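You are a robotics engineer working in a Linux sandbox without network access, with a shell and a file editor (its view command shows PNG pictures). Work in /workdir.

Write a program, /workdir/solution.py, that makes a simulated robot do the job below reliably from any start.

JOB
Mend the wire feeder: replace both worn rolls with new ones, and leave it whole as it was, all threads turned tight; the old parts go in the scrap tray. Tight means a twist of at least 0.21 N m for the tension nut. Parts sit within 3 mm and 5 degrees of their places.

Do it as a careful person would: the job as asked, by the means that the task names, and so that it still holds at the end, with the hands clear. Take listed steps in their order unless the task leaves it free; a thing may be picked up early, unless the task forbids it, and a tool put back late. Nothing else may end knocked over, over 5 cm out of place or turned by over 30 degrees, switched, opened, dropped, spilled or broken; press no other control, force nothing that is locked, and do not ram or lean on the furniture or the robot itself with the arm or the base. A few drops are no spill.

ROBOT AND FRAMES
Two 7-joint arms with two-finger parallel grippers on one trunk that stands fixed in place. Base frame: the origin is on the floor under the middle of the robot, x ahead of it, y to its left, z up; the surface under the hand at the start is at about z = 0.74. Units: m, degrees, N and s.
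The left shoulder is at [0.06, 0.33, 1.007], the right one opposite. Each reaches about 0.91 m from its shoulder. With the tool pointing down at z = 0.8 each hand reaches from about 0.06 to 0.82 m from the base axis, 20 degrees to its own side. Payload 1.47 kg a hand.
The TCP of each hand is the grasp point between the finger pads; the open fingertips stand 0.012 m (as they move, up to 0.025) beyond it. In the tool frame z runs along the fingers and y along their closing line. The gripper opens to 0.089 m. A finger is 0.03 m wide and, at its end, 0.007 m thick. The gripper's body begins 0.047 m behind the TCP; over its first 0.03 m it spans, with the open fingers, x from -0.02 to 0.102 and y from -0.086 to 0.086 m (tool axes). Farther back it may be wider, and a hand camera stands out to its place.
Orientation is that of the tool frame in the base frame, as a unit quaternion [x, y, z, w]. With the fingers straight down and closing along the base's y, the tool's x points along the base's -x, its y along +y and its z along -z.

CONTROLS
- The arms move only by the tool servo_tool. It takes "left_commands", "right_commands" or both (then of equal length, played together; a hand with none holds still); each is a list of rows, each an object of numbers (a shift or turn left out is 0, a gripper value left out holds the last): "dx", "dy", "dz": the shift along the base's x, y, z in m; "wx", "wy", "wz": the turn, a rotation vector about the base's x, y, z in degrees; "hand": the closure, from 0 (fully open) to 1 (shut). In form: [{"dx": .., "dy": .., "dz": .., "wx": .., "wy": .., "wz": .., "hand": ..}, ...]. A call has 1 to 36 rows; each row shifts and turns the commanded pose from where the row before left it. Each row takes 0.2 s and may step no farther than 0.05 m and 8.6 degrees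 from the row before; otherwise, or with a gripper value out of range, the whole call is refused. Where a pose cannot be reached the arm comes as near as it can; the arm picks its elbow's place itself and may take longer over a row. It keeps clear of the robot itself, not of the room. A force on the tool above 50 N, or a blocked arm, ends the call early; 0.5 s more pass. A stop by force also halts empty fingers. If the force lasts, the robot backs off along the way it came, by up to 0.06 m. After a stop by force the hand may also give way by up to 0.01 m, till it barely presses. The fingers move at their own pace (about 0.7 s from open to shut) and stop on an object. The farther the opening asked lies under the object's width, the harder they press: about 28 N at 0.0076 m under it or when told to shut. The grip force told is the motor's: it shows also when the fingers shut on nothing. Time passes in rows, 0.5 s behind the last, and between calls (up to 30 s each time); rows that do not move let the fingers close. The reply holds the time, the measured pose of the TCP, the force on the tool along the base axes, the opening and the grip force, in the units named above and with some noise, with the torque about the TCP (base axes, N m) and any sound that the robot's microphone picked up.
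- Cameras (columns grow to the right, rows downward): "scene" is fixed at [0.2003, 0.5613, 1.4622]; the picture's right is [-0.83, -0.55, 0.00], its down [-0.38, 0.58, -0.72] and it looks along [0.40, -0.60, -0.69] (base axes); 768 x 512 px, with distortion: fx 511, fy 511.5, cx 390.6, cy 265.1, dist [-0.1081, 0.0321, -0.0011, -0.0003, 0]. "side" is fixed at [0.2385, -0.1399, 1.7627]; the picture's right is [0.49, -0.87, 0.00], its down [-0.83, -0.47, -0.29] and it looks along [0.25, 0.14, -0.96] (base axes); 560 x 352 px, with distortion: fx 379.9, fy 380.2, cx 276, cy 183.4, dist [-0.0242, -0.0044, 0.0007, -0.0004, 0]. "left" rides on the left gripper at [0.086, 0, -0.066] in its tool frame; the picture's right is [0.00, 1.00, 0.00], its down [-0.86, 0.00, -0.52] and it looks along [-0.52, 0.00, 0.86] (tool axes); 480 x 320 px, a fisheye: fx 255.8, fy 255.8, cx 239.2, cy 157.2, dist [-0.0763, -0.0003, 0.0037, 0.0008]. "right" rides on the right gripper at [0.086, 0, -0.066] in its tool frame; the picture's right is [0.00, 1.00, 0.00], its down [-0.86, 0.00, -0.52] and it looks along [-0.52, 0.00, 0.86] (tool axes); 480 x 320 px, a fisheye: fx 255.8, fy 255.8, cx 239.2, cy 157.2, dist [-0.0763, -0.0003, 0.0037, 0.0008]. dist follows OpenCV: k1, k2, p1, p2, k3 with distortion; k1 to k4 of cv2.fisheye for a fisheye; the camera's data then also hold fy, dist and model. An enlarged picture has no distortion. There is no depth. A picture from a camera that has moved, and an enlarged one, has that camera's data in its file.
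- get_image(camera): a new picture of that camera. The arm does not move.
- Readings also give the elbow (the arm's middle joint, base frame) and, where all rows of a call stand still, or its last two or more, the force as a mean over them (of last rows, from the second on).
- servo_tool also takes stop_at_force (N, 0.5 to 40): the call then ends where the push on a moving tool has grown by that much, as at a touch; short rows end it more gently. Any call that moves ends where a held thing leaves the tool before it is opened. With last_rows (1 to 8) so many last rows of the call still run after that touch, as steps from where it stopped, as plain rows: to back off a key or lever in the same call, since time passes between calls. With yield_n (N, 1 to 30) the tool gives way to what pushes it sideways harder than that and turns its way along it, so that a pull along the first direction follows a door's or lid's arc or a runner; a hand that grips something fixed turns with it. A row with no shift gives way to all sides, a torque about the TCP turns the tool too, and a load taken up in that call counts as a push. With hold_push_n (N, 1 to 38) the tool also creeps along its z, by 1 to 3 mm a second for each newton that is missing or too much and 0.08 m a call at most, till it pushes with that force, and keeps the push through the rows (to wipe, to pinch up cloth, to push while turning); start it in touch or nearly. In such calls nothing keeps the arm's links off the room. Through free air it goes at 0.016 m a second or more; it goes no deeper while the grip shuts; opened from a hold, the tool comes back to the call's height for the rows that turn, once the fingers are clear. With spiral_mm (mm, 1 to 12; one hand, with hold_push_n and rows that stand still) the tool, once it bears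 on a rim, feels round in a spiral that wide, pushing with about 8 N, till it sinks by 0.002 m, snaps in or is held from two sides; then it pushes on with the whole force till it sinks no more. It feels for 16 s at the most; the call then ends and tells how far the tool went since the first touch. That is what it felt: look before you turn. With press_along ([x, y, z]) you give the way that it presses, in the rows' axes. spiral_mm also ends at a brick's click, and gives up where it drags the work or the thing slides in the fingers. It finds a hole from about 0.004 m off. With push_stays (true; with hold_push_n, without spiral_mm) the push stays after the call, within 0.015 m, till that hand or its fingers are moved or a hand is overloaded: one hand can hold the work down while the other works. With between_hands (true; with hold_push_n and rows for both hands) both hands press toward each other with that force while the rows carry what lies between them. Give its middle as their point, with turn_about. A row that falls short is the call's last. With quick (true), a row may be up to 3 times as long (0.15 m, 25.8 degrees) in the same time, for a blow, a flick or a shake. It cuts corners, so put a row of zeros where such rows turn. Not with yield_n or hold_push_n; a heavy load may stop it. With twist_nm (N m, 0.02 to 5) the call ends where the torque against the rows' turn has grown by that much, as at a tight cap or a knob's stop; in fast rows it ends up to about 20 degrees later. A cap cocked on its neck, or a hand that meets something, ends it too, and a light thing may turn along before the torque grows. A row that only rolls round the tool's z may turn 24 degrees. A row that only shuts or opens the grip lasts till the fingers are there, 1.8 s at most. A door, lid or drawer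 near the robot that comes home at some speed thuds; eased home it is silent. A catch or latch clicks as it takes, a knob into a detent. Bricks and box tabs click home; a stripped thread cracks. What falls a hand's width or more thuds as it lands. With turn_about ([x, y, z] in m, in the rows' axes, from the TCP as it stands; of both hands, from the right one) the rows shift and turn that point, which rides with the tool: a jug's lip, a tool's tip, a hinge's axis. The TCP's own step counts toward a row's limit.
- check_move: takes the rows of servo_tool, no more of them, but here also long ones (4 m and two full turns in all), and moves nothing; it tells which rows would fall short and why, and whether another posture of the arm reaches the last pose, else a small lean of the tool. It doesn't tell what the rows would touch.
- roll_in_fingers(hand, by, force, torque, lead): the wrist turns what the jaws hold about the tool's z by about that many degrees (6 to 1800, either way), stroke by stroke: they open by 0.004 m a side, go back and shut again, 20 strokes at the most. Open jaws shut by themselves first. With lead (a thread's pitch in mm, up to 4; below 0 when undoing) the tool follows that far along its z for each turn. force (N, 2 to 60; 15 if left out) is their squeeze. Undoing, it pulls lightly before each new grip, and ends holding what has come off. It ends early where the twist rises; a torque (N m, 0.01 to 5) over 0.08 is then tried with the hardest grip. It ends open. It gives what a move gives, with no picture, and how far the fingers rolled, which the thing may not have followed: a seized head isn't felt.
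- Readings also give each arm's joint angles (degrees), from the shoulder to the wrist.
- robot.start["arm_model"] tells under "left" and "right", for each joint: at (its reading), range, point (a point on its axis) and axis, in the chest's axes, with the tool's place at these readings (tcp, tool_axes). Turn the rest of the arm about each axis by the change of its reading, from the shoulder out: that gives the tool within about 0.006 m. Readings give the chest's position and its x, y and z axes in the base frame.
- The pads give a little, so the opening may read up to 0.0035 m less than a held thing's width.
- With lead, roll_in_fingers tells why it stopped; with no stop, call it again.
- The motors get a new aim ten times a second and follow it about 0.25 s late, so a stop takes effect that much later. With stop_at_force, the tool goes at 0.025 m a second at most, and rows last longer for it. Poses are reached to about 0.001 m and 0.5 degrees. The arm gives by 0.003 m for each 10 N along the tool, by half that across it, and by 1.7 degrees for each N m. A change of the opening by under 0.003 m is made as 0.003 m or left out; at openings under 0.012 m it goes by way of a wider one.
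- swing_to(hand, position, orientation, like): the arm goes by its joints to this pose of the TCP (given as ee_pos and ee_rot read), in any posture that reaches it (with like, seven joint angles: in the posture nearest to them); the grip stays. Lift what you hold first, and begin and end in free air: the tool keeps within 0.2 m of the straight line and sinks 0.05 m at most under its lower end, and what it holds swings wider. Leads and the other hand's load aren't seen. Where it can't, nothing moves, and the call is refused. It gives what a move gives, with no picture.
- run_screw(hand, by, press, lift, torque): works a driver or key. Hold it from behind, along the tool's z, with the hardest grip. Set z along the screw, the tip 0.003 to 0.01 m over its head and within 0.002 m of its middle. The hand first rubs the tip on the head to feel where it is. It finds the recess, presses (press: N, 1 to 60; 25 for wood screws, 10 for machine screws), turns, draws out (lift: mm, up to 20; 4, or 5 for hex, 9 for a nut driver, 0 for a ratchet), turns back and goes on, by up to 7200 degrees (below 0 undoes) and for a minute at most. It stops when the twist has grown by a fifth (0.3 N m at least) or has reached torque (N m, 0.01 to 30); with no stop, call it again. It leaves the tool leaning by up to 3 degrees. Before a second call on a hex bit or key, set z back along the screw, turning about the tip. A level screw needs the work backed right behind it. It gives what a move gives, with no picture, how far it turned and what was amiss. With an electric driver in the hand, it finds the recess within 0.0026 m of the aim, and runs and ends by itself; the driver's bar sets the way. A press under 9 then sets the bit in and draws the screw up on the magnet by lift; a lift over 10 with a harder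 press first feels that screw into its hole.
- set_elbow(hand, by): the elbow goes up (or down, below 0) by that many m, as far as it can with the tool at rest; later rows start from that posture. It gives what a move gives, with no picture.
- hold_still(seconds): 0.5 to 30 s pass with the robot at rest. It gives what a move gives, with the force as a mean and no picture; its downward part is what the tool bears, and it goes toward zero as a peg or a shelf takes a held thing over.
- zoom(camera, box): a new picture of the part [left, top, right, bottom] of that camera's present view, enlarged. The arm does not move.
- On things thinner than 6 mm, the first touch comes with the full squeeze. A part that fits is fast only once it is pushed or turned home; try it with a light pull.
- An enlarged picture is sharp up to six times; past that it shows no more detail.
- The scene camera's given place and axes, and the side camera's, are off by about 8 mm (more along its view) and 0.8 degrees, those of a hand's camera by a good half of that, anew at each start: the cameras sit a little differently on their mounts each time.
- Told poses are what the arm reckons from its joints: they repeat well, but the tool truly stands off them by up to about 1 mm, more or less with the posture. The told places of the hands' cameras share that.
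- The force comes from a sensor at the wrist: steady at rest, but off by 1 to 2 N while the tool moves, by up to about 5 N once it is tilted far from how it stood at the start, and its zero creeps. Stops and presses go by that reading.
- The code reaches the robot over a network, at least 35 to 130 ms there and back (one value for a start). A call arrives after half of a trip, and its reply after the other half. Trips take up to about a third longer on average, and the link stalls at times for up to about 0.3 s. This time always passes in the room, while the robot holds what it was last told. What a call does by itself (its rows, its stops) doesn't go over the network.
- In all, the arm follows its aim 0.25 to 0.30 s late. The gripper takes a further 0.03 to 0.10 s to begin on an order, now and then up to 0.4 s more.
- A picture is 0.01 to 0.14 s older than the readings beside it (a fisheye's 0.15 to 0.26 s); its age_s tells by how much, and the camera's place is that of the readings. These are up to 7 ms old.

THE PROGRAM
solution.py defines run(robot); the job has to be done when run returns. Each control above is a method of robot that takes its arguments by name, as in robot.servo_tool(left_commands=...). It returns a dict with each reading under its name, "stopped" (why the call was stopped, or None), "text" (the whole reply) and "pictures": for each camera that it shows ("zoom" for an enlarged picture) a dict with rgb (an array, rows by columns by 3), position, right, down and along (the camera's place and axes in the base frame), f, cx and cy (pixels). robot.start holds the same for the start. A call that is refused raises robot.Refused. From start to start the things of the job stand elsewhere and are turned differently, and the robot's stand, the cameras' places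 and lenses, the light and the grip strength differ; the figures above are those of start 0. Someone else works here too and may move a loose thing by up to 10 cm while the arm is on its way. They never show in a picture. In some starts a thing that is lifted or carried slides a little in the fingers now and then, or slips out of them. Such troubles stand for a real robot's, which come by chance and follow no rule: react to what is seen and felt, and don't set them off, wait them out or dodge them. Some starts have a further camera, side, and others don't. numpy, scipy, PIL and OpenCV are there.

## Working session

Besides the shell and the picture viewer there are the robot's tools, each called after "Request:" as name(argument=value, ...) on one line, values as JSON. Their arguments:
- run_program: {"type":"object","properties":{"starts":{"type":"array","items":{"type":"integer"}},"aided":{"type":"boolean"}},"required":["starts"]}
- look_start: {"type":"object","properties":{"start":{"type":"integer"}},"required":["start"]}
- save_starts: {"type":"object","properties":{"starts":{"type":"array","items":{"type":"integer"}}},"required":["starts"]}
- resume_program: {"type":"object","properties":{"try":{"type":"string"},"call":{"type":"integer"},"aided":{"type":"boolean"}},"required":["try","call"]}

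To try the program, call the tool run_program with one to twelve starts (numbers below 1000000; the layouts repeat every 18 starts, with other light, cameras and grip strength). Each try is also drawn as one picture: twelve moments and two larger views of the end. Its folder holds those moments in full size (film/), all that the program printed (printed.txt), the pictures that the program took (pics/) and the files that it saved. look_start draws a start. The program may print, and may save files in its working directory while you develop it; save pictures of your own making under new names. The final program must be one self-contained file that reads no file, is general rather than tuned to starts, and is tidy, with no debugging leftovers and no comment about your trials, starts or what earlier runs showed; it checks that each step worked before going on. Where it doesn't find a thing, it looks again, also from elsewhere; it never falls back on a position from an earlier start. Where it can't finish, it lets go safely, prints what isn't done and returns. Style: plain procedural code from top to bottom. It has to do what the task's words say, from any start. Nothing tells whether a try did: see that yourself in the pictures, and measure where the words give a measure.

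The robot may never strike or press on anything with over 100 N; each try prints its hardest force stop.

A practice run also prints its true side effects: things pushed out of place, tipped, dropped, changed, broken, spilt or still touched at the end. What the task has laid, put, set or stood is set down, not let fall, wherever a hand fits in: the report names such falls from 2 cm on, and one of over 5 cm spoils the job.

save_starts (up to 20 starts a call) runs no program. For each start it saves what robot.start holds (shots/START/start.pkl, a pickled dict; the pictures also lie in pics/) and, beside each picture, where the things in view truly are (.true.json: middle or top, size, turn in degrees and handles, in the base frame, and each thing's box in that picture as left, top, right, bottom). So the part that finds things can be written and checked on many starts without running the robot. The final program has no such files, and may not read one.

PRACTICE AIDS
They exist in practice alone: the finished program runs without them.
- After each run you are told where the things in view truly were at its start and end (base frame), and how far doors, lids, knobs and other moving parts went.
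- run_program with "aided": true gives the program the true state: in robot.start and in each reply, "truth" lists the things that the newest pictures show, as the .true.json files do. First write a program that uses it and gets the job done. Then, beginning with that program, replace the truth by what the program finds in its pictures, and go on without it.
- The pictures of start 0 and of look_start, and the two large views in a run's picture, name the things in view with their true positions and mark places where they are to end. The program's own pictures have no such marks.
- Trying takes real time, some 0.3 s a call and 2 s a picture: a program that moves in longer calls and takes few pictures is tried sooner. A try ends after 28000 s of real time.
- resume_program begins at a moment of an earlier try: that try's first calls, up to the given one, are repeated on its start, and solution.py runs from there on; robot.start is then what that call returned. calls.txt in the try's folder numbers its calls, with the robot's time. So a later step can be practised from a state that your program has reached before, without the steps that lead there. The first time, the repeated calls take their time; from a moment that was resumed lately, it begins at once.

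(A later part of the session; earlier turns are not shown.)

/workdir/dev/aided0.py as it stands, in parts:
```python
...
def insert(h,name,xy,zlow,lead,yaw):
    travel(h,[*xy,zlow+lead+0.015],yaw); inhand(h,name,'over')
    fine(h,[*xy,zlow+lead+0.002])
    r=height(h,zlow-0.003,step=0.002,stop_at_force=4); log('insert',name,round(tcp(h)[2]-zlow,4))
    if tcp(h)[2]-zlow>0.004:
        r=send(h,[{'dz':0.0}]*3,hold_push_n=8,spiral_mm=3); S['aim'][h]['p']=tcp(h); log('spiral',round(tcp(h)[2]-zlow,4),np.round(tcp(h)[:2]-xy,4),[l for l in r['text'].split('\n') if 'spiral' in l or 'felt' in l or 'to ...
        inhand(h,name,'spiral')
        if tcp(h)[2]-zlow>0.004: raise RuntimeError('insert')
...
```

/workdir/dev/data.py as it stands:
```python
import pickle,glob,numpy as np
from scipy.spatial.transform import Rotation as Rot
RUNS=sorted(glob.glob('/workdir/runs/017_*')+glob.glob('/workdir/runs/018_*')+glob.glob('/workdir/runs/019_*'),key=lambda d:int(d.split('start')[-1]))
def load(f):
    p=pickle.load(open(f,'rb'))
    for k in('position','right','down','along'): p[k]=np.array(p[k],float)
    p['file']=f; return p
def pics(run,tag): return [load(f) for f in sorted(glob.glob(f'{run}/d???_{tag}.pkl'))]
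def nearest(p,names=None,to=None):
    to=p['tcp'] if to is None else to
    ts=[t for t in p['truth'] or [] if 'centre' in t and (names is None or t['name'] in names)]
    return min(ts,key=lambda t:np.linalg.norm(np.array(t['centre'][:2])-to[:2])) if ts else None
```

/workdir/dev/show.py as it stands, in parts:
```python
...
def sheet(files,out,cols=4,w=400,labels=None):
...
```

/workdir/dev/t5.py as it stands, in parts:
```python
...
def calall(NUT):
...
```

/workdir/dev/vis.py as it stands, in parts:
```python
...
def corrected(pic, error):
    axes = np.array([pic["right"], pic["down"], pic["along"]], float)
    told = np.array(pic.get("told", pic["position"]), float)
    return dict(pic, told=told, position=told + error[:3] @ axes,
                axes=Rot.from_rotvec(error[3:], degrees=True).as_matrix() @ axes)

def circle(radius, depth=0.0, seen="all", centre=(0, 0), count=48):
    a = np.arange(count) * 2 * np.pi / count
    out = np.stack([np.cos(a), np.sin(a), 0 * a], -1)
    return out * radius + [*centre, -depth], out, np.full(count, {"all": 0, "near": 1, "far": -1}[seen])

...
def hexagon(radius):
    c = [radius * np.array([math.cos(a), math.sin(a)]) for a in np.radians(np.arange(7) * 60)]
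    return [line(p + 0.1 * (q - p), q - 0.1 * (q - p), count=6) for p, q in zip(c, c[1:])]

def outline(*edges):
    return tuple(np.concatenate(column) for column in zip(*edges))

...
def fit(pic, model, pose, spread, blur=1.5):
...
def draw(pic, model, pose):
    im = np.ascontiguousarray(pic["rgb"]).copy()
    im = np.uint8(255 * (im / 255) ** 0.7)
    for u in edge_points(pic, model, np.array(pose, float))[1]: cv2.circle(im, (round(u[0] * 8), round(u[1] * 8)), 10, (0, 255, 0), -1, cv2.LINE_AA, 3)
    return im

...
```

```bash
cd /workdir && cat > dev/models.py <<'E'
from vis import *
M={'tension nut':outline(circle(0.0136),circle(0.0136,0.0111,'near'),circle(0.00435,count=24)),
 'new roll':outline(circle(0.02),circle(0.017),circle(0.014),*hexagon(0.0103)),
 'worn roll':outline(circle(0.02),circle(0.02,0.014,'near'),*hexagon(0.0103)),
 'roll cap':outline(circle(0.007,0,'near',count=32),circle(0.009,0.002,'far'),circle(0.013,0.0145,'near'),circle(0.013,0.017,'near'))}
TALL={'tension nut':.018,'new roll':.014,'worn roll':.014,'roll cap':.017}
E
cat > dev/t7.py <<'E'
import sys,time; sys.path.insert(0,'/workdir/dev')
from data import *; from show import sheet; from models import *
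from t5 import calall
cal=calall(M['tension nut']); pickle.dump(cal,open('/workdir/dev/cal.pkl','wb'))
TOP={'tension nut':.0105,'new roll':.0135,'worn roll':.0135,'roll cap':.0125}
res={k:[] for k in M}; bad=[]
for r in RUNS:
    prev=None
    for p in pics(r,'*_held'):
        t=nearest(p)
        if p['tag'].startswith('bridge') or not t or p['gap']<0.01 or p['gap']>0.042: continue
        name={18:'roll cap',27:'tension nut',28:'tension nut'}.get(round(p['gap']*1000)) or nearest(p,['new roll','worn roll'])['name']
        t=nearest(p,[name]); R=Rot.from_quat(p['quat'])
        if not t: continue
        q=corrected(p,cal[r,p['hand']]); hexed='roll' in name and 'cap' not in name
        pose,Q=fit(q,M[name],[*(p['tcp']-[0,0,TOP[name]]),t['yaw']+90,0,0],[.0015,.0015,.002,4*hexed,0,0],blur=2)
        loc=R.inv().apply(pose[:3]-p['tcp'])*1000; tl=R.inv().apply(np.array(t['centre'])+[0,0,TALL[name]/2]-p['tcp'])*1000
        yaw=(pose[3]-R.as_euler('ZYX',degrees=True)[0]+30)%60-30
        cur=(name,loc,yaw,Q,p['tag'])
        if prev and prev[0]==name and p['tag'] in('lifted_held','over_held','carried_held') or prev and p['tag']=='off_held' and prev[4]=='gripped_held':
            d=loc-prev[1]; res[name].append([*d,(yaw-prev[2]+30)%60-30,Q,*(loc-tl)])
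            if np.abs(d).max()>0.8 or Q<0.25 or hexed and abs(res[name][-1][3])>1.5:
                print(r[-7:],p['file'][-22:],name,'d',np.round(d,1),'dyaw',round(res[name][-1][3],1)*hexed,'Q %.2f %.2f'%(prev[3],Q),'vs truth',np.round(loc-tl,1)); bad.append(draw(q,M[name],pose))
        prev=cur
for k,v in res.items(): v=np.array(v); print(k,len(v),'median|d|',np.round(np.median(np.abs(v[:,:4]),0),2),'Q',np.round(np.percentile(v[:,4],[0,10,50]),2),'truth',np.round(v[:,5:].mean(0),2),np.round(v[:,5:].std(0),2))
sheet(bad[:21],'/workdir/pics/a.png',7,240)
E
python3 dev/t7.py
```

```text
mean [ 0.73  0.59 -0.88  0.08 -0.02  0.01] sd [2.69 1.98 4.97 0.31 0.23 0.13] q 0.682 [-0.12  0.21  0.04 -0.18  0.02 -0.03] [0.1  0.1  0.29]
_start0 /d036_carried_held.pkl roll cap d [ 1.1 -1.2  0.1] dyaw 0.0 Q 0.68 0.69 vs truth [-0.1 -0.4  0.9]
_start0 /d041_carried_held.pkl roll cap d [-1.  -1.3 -0.2] dyaw -0.0 Q 0.69 0.64 vs truth [-2.3 -0.4  1. ]
_start0 rt0/d067_over_held.pkl new roll d [ 1.  -1.1 -0.3] dyaw -0.1 Q 0.97 0.99 vs truth [ 0.6 -0.   0.1]
_start0 rt0/d074_over_held.pkl roll cap d [-1.2  1.7  0.1] dyaw 0.0 Q 0.68 0.73 vs truth [-1.7  1.2  1.6]
_start0 rt0/d081_over_held.pkl roll cap d [1.3 0.7 0.6] dyaw -0.0 Q 0.64 0.80 vs truth [-1.6  0.9  1. ]
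_start1 /d023_carried_held.pkl tension nut d [ 1.3  0.4 -0.1] dyaw -0.0 Q 0.68 0.73 vs truth [1.2 0.9 0. ]
_start1 /d054_carried_held.pkl worn roll d [0.1 1.  0. ] dyaw -0.1 Q 0.94 0.99 vs truth [-0.9  0.4 -0.7]
_start1 rt1/d067_over_held.pkl new roll d [-0.2 -0.9 -0.5] dyaw -0.1 Q 0.98 0.96 vs truth [-0.6 -0.  -0.3]
_start1 rt1/d112_over_held.pkl tension nut d [-1.2  0.1  0.4] dyaw -0.0 Q 0.74 0.66 vs truth [-1.  -1.7  0.3]
_start2 /d023_carried_held.pkl tension nut d [1.1 0.3 0.1] dyaw 0.0 Q 0.70 0.69 vs truth [ 0.8 -0.2  0.1]
_start2 /d041_carried_held.pkl roll cap d [1.5 0.9 0. ] dyaw -0.0 Q 0.67 0.59 vs truth [-0.1  0.1  0.3]
_start3 /d023_carried_held.pkl tension nut d [-0.9  0.9 -0.1] dyaw -0.0 Q 0.70 0.73 vs truth [-0.3  1.5 -0.1]
_start3 rt3/d067_over_held.pkl new roll d [-0.7 -1.4  0.3] dyaw -0.0 Q 0.99 0.98 vs truth [-0.1 -0.9  0.2]
_start3 rt3/d102_over_held.pkl tension nut d [ 0.7 -0.9  0.5] dyaw -0.0 Q 0.74 0.65 vs truth [ 0.3 -0.2  1.3]
_start4 /d020_carried_held.pkl tension nut d [-0.  -0.  -0.8] dyaw 0.0 Q 0.70 0.60 vs truth [ 0.1  0.5 -0.4]
_start4 /d023_carried_held.pkl tension nut d [ 0.2  0.9 -0.3] dyaw -0.0 Q 0.66 0.69 vs truth [ 0.9  1.  -0.1]
_start5 /d023_carried_held.pkl tension nut d [ 0.3 -1.1 -0.6] dyaw -0.0 Q 0.66 0.74 vs truth [-1.1 -0.7 -0.5]
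_start5 rt5/d060_over_held.pkl new roll d [-0.8  0.3 -0.6] dyaw -0.1 Q 0.99 0.94 vs truth [-1.7 -0.1 -0.2]
_start6 /d023_carried_held.pkl tension nut d [ 0.2  1.  -0.4] dyaw -0.0 Q 0.65 0.63 vs truth [ 0.2 -0.2 -0.2]
_start6 /d041_carried_held.pkl roll cap d [-1.   1.1 -0. ] dyaw -0.0 Q 0.58 0.60 vs truth [-1.5  0.9  0.8]
_start7 /d023_carried_held.pkl tension nut d [-0.7  1.2 -0.5] dyaw -0.0 Q 0.66 0.70 vs truth [-0.1  1.1 -0. ]
_start7 rt7/d060_over_held.pkl new roll d [ 0.9 -0.1 -0.3] dyaw -0.3 Q 0.98 0.98 vs truth [-0.5  0.1 -0.1]
_start7 rt7/d067_over_held.pkl new roll d [0.5 0.2 1.6] dyaw 7.7 Q 1.00 0.94 vs truth [-0.4 -0.7 -0.5]
_start7 rt7/d104_over_held.pkl tension nut d [ 0.2 -1.  -3.3] dyaw -0.0 Q 0.70 0.69 vs truth [ 0.3 -1.4  1.1]
_start8 /d020_carried_held.pkl tension nut d [-0.5 -0.8 -0.7] dyaw -0.0 Q 0.67 0.54 vs truth [-1.4 -1.3  1.2]
_start8 /d023_carried_held.pkl tension nut d [-0.4  1.3 -0. ] dyaw -0.0 Q 0.70 0.77 vs truth [-1.1  1.   0.9]
_start8 /d036_carried_held.pkl roll cap d [ 1.2  0.  -1.1] dyaw -0.0 Q 0.69 0.59 vs truth [-0.2 -0.   0.3]
_start8 rt8/d060_over_held.pkl new roll d [ 1.1  0.3 -0.4] dyaw 0.3 Q 0.99 0.95 vs truth [ 0.4  0.  -0.8]
_start8 8/d076_lifted_held.pkl roll cap d [-1.   0.1  0.6] dyaw -0.0 Q 0.72 0.67 vs truth [-1.8 -0.9  0.9]
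_start8 rt8/d077_over_held.pkl roll cap d [1.  0.8 0.8] dyaw -0.0 Q 0.67 0.68 vs truth [-0.6 -0.6  1.5]
_start8 rt8/d105_over_held.pkl tension nut d [ 0.2 -1.7  0.3] dyaw 0.0 Q 0.79 0.57 vs truth [-0.5 -1.2  0.8]
_start9 /d023_carried_held.pkl tension nut d [ 0.2  0.9 -0.1] dyaw 0.0 Q 0.62 0.63 vs truth [-0.8  0.7  0.9]
start11 /d023_carried_held.pkl tension nut d [ 0.3  1.5 -0.2] dyaw -0.0 Q 0.65 0.70 vs truth [ 0.4  0.6 -0.4]
start11 t11/d060_over_held.pkl new roll d [0.7 0.2 0.6] dyaw -3.0 Q 0.99 0.95 vs truth [-0.2  0.1  0.5]
start11 t11/d071_over_held.pkl new roll d [ 0.9 -0.1  0.2] dyaw -0.2 Q 0.98 0.94 vs truth [-1.   0.   0.1]
start12 /d023_carried_held.pkl tension nut d [ 0.5 -1.4 -0. ] dyaw -0.0 Q 0.64 0.70 vs truth [-0.7 -0.7  0.6]
start12 /d041_carried_held.pkl roll cap d [ 0.8  0.2 -0. ] dyaw -0.0 Q 0.63 0.68 vs truth [-0.5  0.7  0.4]
start12 /d046_carried_held.pkl worn roll d [0.2 0.2 0.7] dyaw -3.1 Q 0.94 0.96 vs truth [-0.1  0.2 -0.1]
start12 /d060_carried_held.pkl worn roll d [-0.3  0.5  1.1] dyaw 5.8 Q 0.94 0.96 vs truth [-0.   1.6 -0.7]
start13 /d023_carried_held.pkl tension nut d [-1.1 -0.8  0.1] dyaw -0.0 Q 0.67 0.71 vs truth [-1.3 -0.4  0.3]
start13 /d041_carried_held.pkl roll cap d [ 0.9 -1.2  0.2] dyaw -0.0 Q 0.69 0.66 vs truth [-0.8 -0.6  0.7]
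start13 t13/d067_over_held.pkl new roll d [ 0.4  0.8 -0. ] dyaw -0.1 Q 0.98 0.99 vs truth [ 0.6  0.4 -0.5]
start13 t13/d081_over_held.pkl roll cap d [-1.3  0.7 -0.1] dyaw -0.0 Q 0.69 0.77 vs truth [-0.9  0.7  1. ]
start13 t13/d103_over_held.pkl tension nut d [ 1.1  0.9 -0.1] dyaw -0.0 Q 0.74 0.65 vs truth [-0.7  0.6  0.4]
start14 t14/d060_over_held.pkl new roll d [-0.1 -0.8 -0.4] dyaw 0.3 Q 0.97 0.96 vs truth [ 0.7  0.3 -0.5]
start14 t14/d105_over_held.pkl tension nut d [-1.2 -0.6  0.1] dyaw -0.0 Q 0.66 0.69 vs truth [-0.9 -1.   0. ]
start15 /d020_carried_held.pkl tension nut d [ 0.2 -0.9 -0.5] dyaw -0.0 Q 0.64 0.58 vs truth [ 0.7 -0.  -0.6]
start15 /d023_carried_held.pkl tension nut d [-1.5  0.1 -0. ] dyaw -0.0 Q 0.67 0.68 vs truth [-0.9  0.1 -0.1]
start15 /d041_carried_held.pkl roll cap d [-1.3 -0.6  0.3] dyaw -0.0 Q 0.61 0.59 vs truth [-1.8 -0.4 -0. ]
start15 t15/d067_over_held.pkl new roll d [ 0.9 -0.8 -0.1] dyaw -0.0 Q 0.95 0.94 vs truth [ 2.1  0.6 -1.4]
start15 t15/d095_over_held.pkl tension nut d [-0.6  1.   0.4] dyaw -0.0 Q 0.59 0.64 vs truth [-0.3  1.2  0.4]
start16 /d020_carried_held.pkl tension nut d [ 0.9 -0.4 -0.4] dyaw -0.0 Q 0.71 0.70 vs truth [-0.1  0.6  1.3]
start16 /d023_carried_held.pkl tension nut d [ 0.3 -0.9 -0.3] dyaw -0.0 Q 0.70 0.76 vs truth [-1.1  0.   1.1]
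start16 t16/d067_over_held.pkl new roll d [ 1.3  0.1 -0.2] dyaw 0.1 Q 1.00 1.00 vs truth [0.1 0.2 0.4]
start16 t16/d081_over_held.pkl roll cap d [0.  0.9 0.2] dyaw -0.0 Q 0.60 0.72 vs truth [-2.2  0.3  1.6]
start17 /d023_carried_held.pkl tension nut d [-1.   0.3 -0.3] dyaw -0.0 Q 0.63 0.76 vs truth [-1.1  0.6  0.4]
start17 /d041_carried_held.pkl roll cap d [-0.3 -1.4 -1.5] dyaw -0.0 Q 0.69 0.57 vs truth [-0.9 -1.   0.6]
start17 /d053_carried_held.pkl worn roll d [ 0.1 -0.2  1.5] dyaw 2.4 Q 0.91 0.99 vs truth [-0.3 -0.5 -0.3]
start17 t17/d060_over_held.pkl new roll d [ 0.9  0.7 -0.3] dyaw 0.3 Q 1.00 0.94 vs truth [0.  0.6 0. ]
start20 /d020_carried_held.pkl tension nut d [-0.8 -0.2  0.1] dyaw 0.0 Q 0.69 0.62 vs truth [-0.7  0.   0. ]
start20 /d023_carried_held.pkl tension nut d [0.7 0.9 0. ] dyaw -0.0 Q 0.70 0.74 vs truth [ 0.2 -0.5  0.4]
start20 /d036_carried_held.pkl roll cap d [ 0.4  0.1 -0.9] dyaw 0.0 Q 0.69 0.64 vs truth [-1.2 -0.7  0.1]
start20 /d041_carried_held.pkl roll cap d [0.3 1.3 0.2] dyaw -0.0 Q 0.72 0.57 vs truth [-0.9 -0.   0.5]
start20 t20/d067_over_held.pkl new roll d [-1.3 -0.  -0. ] dyaw 0.0 Q 0.97 0.99 vs truth [-0.3 -0.4 -0.3]
start22 /d023_carried_held.pkl tension nut d [ 1.   1.3 -0. ] dyaw -0.0 Q 0.62 0.75 vs truth [0.9 0.9 0.4]
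start22 t22/d103_over_held.pkl tension nut d [-1.2 -0.7  0.5] dyaw -0.0 Q 0.74 0.67 vs truth [-0.1 -1.1  0.8]
tension nut 86 median|d| [0.24 0.29 0.24 0.09] Q [0.49 0.58 0.66] truth [-0.42  0.13  0.45] [0.69 0.75 0.53]
new roll 59 median|d| [0.23 0.22 0.24 0.15] Q [0.93 0.94 0.98] truth [-0.18 -0.02 -0.16] [0.8  0.53 0.5 ]
worn roll 74 median|d| [0.15 0.21 0.2  0.17] Q [0.86 0.91 0.95] truth [-0.3  -0.17 -0.22] [0.73 0.76 0.39]
roll cap 122 median|d| [0.26 0.19 0.24 0.  ] Q [0.51 0.6  0.69] truth [-1.28 -0.04  0.72] [0.6  0.68 0.49]
```

View /workdir/pics/a.png

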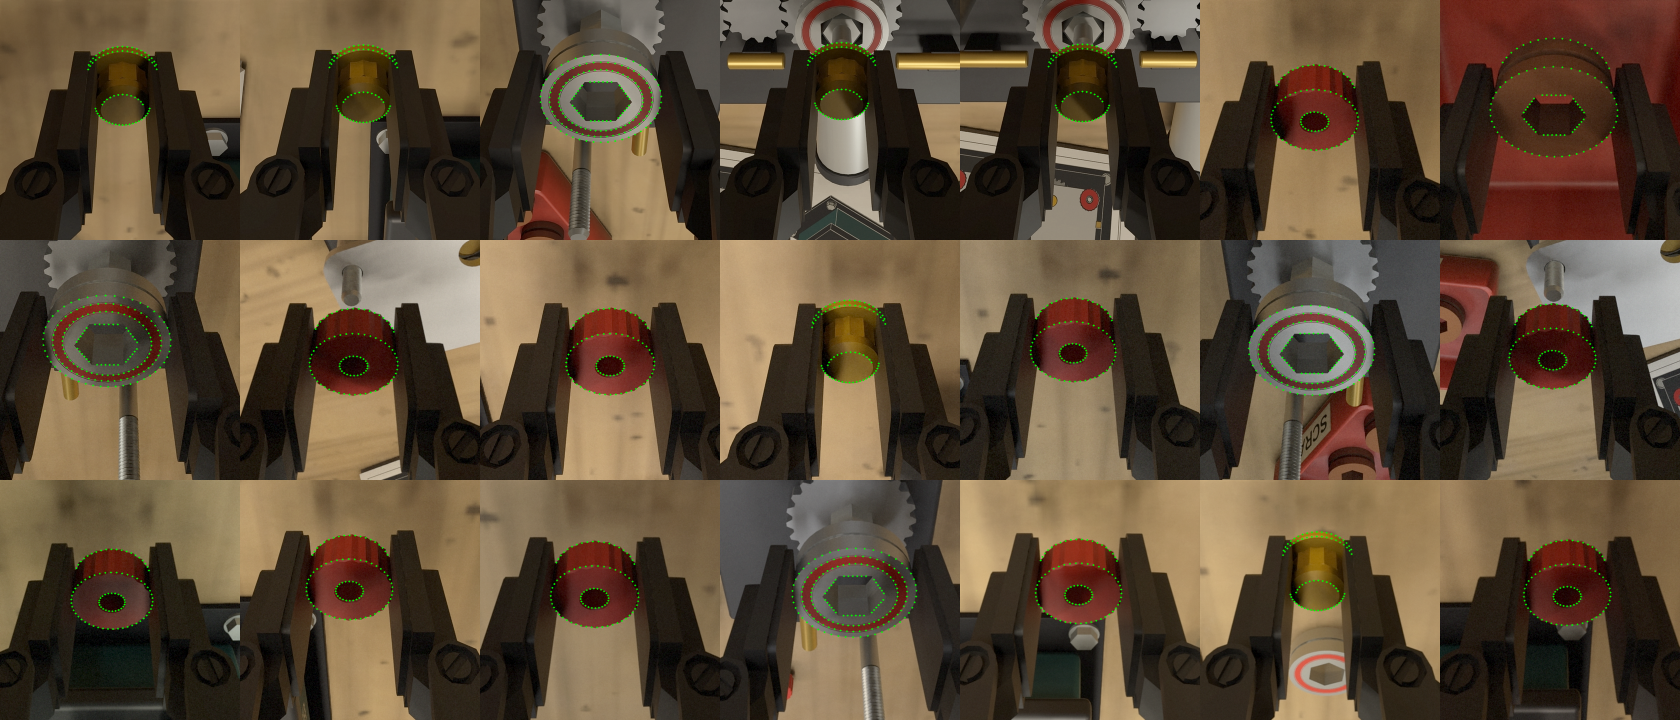

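```bash
cd /workdir && ls -la . dev && cat dev/motion0.py
```

```text
.:
total 76
drwxr-xr-x  7 agent agent  4096 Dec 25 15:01 .
drwxr-xr-x 22 root  root   4096 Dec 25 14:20 ..
-rw-r--r--  1 agent agent  1278 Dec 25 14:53 body.py
drwxr-xr-x  3 agent agent  4096 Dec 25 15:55 dev
-rw-r--r--  1 agent agent  2138 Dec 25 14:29 lib0.py
-rw-r--r--  1 agent agent  5052 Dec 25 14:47 lib1.py
-rw-r--r--  1 agent agent   587 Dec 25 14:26 mont.py
drwxr-xr-x  2 agent agent  4096 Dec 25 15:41 pics
drwxr-xr-x 39 agent agent  4096 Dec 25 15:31 runs
drwxr-xr-x 20 agent agent  4096 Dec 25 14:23 shots
-rw-r--r--  1 agent agent 17375 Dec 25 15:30 solution.py
drwxr-xr-x  3 agent agent  4096 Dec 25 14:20 start0
-rw-r--r--  1 agent agent   557 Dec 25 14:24 truth.py

dev:
total 108
drwxr-xr-x 3 agent agent  4096 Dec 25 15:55 .
drwxr-xr-x 7 agent agent  4096 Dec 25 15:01 ..
-rw-r--r-- 1 agent agent 11823 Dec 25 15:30 aided0.py
-rw-r--r-- 1 agent agent 16844 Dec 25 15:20 aided_v1.py
-rw-r--r-- 1 agent agent  4015 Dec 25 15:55 cal.pkl
-rw-r--r-- 1 agent agent   734 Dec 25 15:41 data.py
-rw-r--r-- 1 agent agent   483 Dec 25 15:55 models.py
-rw-r--r-- 1 agent agent  5552 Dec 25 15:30 motion0.py
-rw-r--r-- 1 agent agent  1612 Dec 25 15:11 ortho_test.py
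drwxr-xr-x 2 agent agent  4096 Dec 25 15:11 out
-rw-r--r-- 1 agent agent   887 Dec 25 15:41 show.py
-rw-r--r-- 1 agent agent   552 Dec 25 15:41 t1.py
-rw-r--r-- 1 agent agent   358 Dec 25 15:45 t2.py
-rw-r--r-- 1 agent agent  1570 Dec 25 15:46 t3.py
-rw-r--r-- 1 agent agent  1465 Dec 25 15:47 t4.py
-rw-r--r-- 1 agent agent  1771 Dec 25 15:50 t5.py
-rw-r--r-- 1 agent agent  2532 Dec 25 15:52 t6.py
-rw-r--r-- 1 agent agent  1949 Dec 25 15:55 t7.py
-rw-r--r-- 1 agent agent  6717 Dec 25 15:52 vis.py
import math, pickle
import cv2
import numpy as np
from scipy.spatial.transform import Rotation as Rot
S={}
SIDE={'left':1,'right':-1}
TABLE=0.74
def note(reply):
    if 'left_ee_pos' in reply: S['now']=reply
    return reply
def tcp(h): return np.array(S['now'][h+'_ee_pos'],float)
def tool_rot(h): return Rot.from_quat(S['now'][h+'_ee_rot'])
def gap(h): return S['now'][h+'_finger_gap']
def force(h): return np.array(S['now'].get(h+'_mean force',S['now'][h+'_wrist_force']),float)
def facing(yaw,lean=0.0): return Rot.from_euler('ZY',[yaw,180-lean],degrees=True)
def from_shoulder(h,p): return np.array([p[0]-0.06,p[1]-0.33*SIDE[h]])
def stretch(h,p): return float(np.linalg.norm(from_shoulder(h,p)))
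def middle_yaw(h,p):
    d=from_shoulder(h,p); return math.degrees(math.atan2(d[1],d[0]))+180*SIDE[h]
def wrap(a,period=360): return (a+period/2)%period-period/2
def unwrap_yaw(h,p,yaw):
    m=middle_yaw(h,p); return m+wrap(yaw-m)
def closure(g): return float(np.clip(1-g/0.089,0,1))
def measured_yaw(h,near):
    y=tool_rot(h).apply([0,1,0]); return near+wrap(math.degrees(math.atan2(-y[0],y[1]))-near)
def send(h,rows,**k):
    for i in range(0,len(rows),36):
        r=note(S['robot'].servo_tool(**{h+'_commands':rows[i:i+36]},**k))
        if r['stopped']:
            if not k: print('STOP',round(r['time']),r['stopped'],[l for l in r['text'].split('\n') if 'heard' in l],tcp(h),gap(h)); wide(h,'stop'); print('    ',[(t['name'],t.get('centre'),t.get('tilt'),t.get('yaw')) for t in S['truth']])
            break
    return r
def rows_to(h,p,yaw,lean,step,turn=8.0):
    a=S['aim'][h]; d=np.asarray(p,float)-a['p']
    n=max(1,math.ceil(np.linalg.norm(d)/step),math.ceil(math.hypot(yaw-a['yaw'],lean-a['lean'])/turn))
    rs=[facing(a['yaw']+(yaw-a['yaw'])*k/n,a['lean']+(lean-a['lean'])*k/n) for k in range(n+1)]
    return [dict(zip(('dx','dy','dz','wx','wy','wz'),map(float,np.r_[d/n,(r1*r0.inv()).as_rotvec(degrees=True)]))) for r0,r1 in zip(rs,rs[1:])]
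def move(h,p=None,yaw=None,lean=None,opening=None,step=0.04,turn=8.0,**k):
    a=S['aim'][h]
    p=a['p'] if p is None else np.asarray(p,float)
    yaw=a['yaw'] if yaw is None else yaw
    lean=a['lean'] if lean is None else lean
    rows=rows_to(h,p,yaw,lean,step,turn)
    if opening is not None: rows[0]['hand']=closure(opening)
    r=send(h,rows,**k)
    if r['stopped']: a.update(p=tcp(h),yaw=measured_yaw(h,yaw))
    else:
        a.update(p=p,yaw=yaw,lean=lean)
        if np.linalg.norm(tcp(h)-p)>0.012: print('SHORT',h,p,tcp(h),yaw,S['now'][h+'_joint angles'])
    return r
def trust(h):
    a=S['aim'][h]; e=tcp(h)-a['p']; a['p']=a['p']+e-np.clip(e,-0.0005,0.0005)
def shift(h,d,**k): return move(h,S['aim'][h]['p']+d,**k)
def height(h,z,**k): return move(h,[*S['aim'][h]['p'][:2],z],**k)
def jaws(h,g): return send(h,[{'hand':closure(g)}])
def square_up(h,p,yaw,lean=0.0):
    q=S['now'][h+'_joint angles']; m=middle_yaw(h,p)
    like=[(180*SIDE[h]-m)*SIDE[h],q[1],0,q[3],0,q[5],(yaw-m)*SIDE[h]]
    try: r=note(S['robot'].swing_to(hand=h,position=list(map(float,p)),orientation=list(map(float,facing(yaw,lean).as_quat())),like=list(map(float,like))))
    except S['robot'].Refused as e: print('REFUSED',p,yaw,e); return
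    if r['stopped']: print('STOP swing',r['stopped'])
    S['aim'][h]=dict(p=np.array(p,float),yaw=yaw,lean=lean)
def travel(h,p,yaw,lean=0.0,over=0.915,opening=None):
    yaw=unwrap_yaw(h,p,yaw)
    if S['aim'][h]['p'][2]<over-0.002: height(h,over)
    top=[p[0],p[1],max(over,p[2])]
    move(h,top,yaw,lean,opening)
    square_up(h,top,yaw,lean)
    if p[2]<top[2]: move(h,p)
def park(h):
    if S['parked'][h]: return
    travel(h,[0.33,0.42*SIDE[h],1.02],70*SIDE[h]); S['parked'][h]=True
def use(h):
    park('left' if h=='right' else 'right'); S['parked'][h]=False
def fine(h,p,tol=0.0003):
    p=np.asarray(p,float); move(h,p,step=0.01)
    for i in range(6):
        e=p-tcp(h)
        if np.linalg.norm(e[:2])<tol: break
        shift(h,np.r_[e[:2]*0.6,0])
def project(pic,P):
    d=np.atleast_2d(P)-pic['position']
    x,y,z=d@pic['right'],d@pic['down'],d@pic['along']
    if pic.get('model')=='fisheye':
        r=np.hypot(x,y)+1e-9; t=np.arctan2(r,z)
        s=t*np.polyval([*pic['dist'][::-1],1],t*t)/r
    else: s=1/z
    return np.stack([pic['cx']+pic['f']*s*x,pic['cy']+pic.get('fy',pic['f'])*s*y],-1)
def nominal(h):
    R=tool_rot(h); c=dict(S['robot'].start['pictures'][h]); c.pop('rgb')
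    c.update(position=tcp(h)+R.apply([0.086,0,-0.066]),right=R.apply([0,1,0]),down=R.apply([-0.857,0,-0.515]),along=R.apply([-0.515,0,0.857]))
    return c
def record(h,r,key,tag):
    pic=dict(r['pictures'][key]); pic.update(hand=h,tag=tag,tcp=tcp(h),quat=tool_rot(h).as_quat(),gap=gap(h),truth=r.get('truth'),time=S['now']['time'],joints=S['now'][h+'_joint angles'])
    S['n']=S.get('n',0)+1
    pickle.dump(pic,open(f"d{S['n']:03d}_{tag}.pkl",'wb')); S['truth']=r.get('truth')
    return pic
def wide(h,tag):
    note(S['robot'].hold_still(seconds=0.5))
    return record(h,S['robot'].get_image(camera=h),h,tag)
def closeup(h,P,half,tag):
    note(S['robot'].hold_still(seconds=0.5))
    c=nominal(h); u,v=project(c,P)[0]; w=max(40,c['f']*half/np.linalg.norm(np.asarray(P)-c['position']))
    box=[int(max(0,u-w)),int(max(0,v-w)),int(min(480,u+w)),int(min(320,v+w))]
    return record(h,S['robot'].zoom(camera=h,box=box),'zoom',tag)
def begin(robot):
    S.clear(); S.update(robot=robot,now=robot.start,aim={},parked={'left':False,'right':False})
    for h in SIDE: S['aim'][h]=dict(p=tcp(h),yaw=unwrap_yaw(h,tcp(h),measured_yaw(h,0)),lean=0.0)
```

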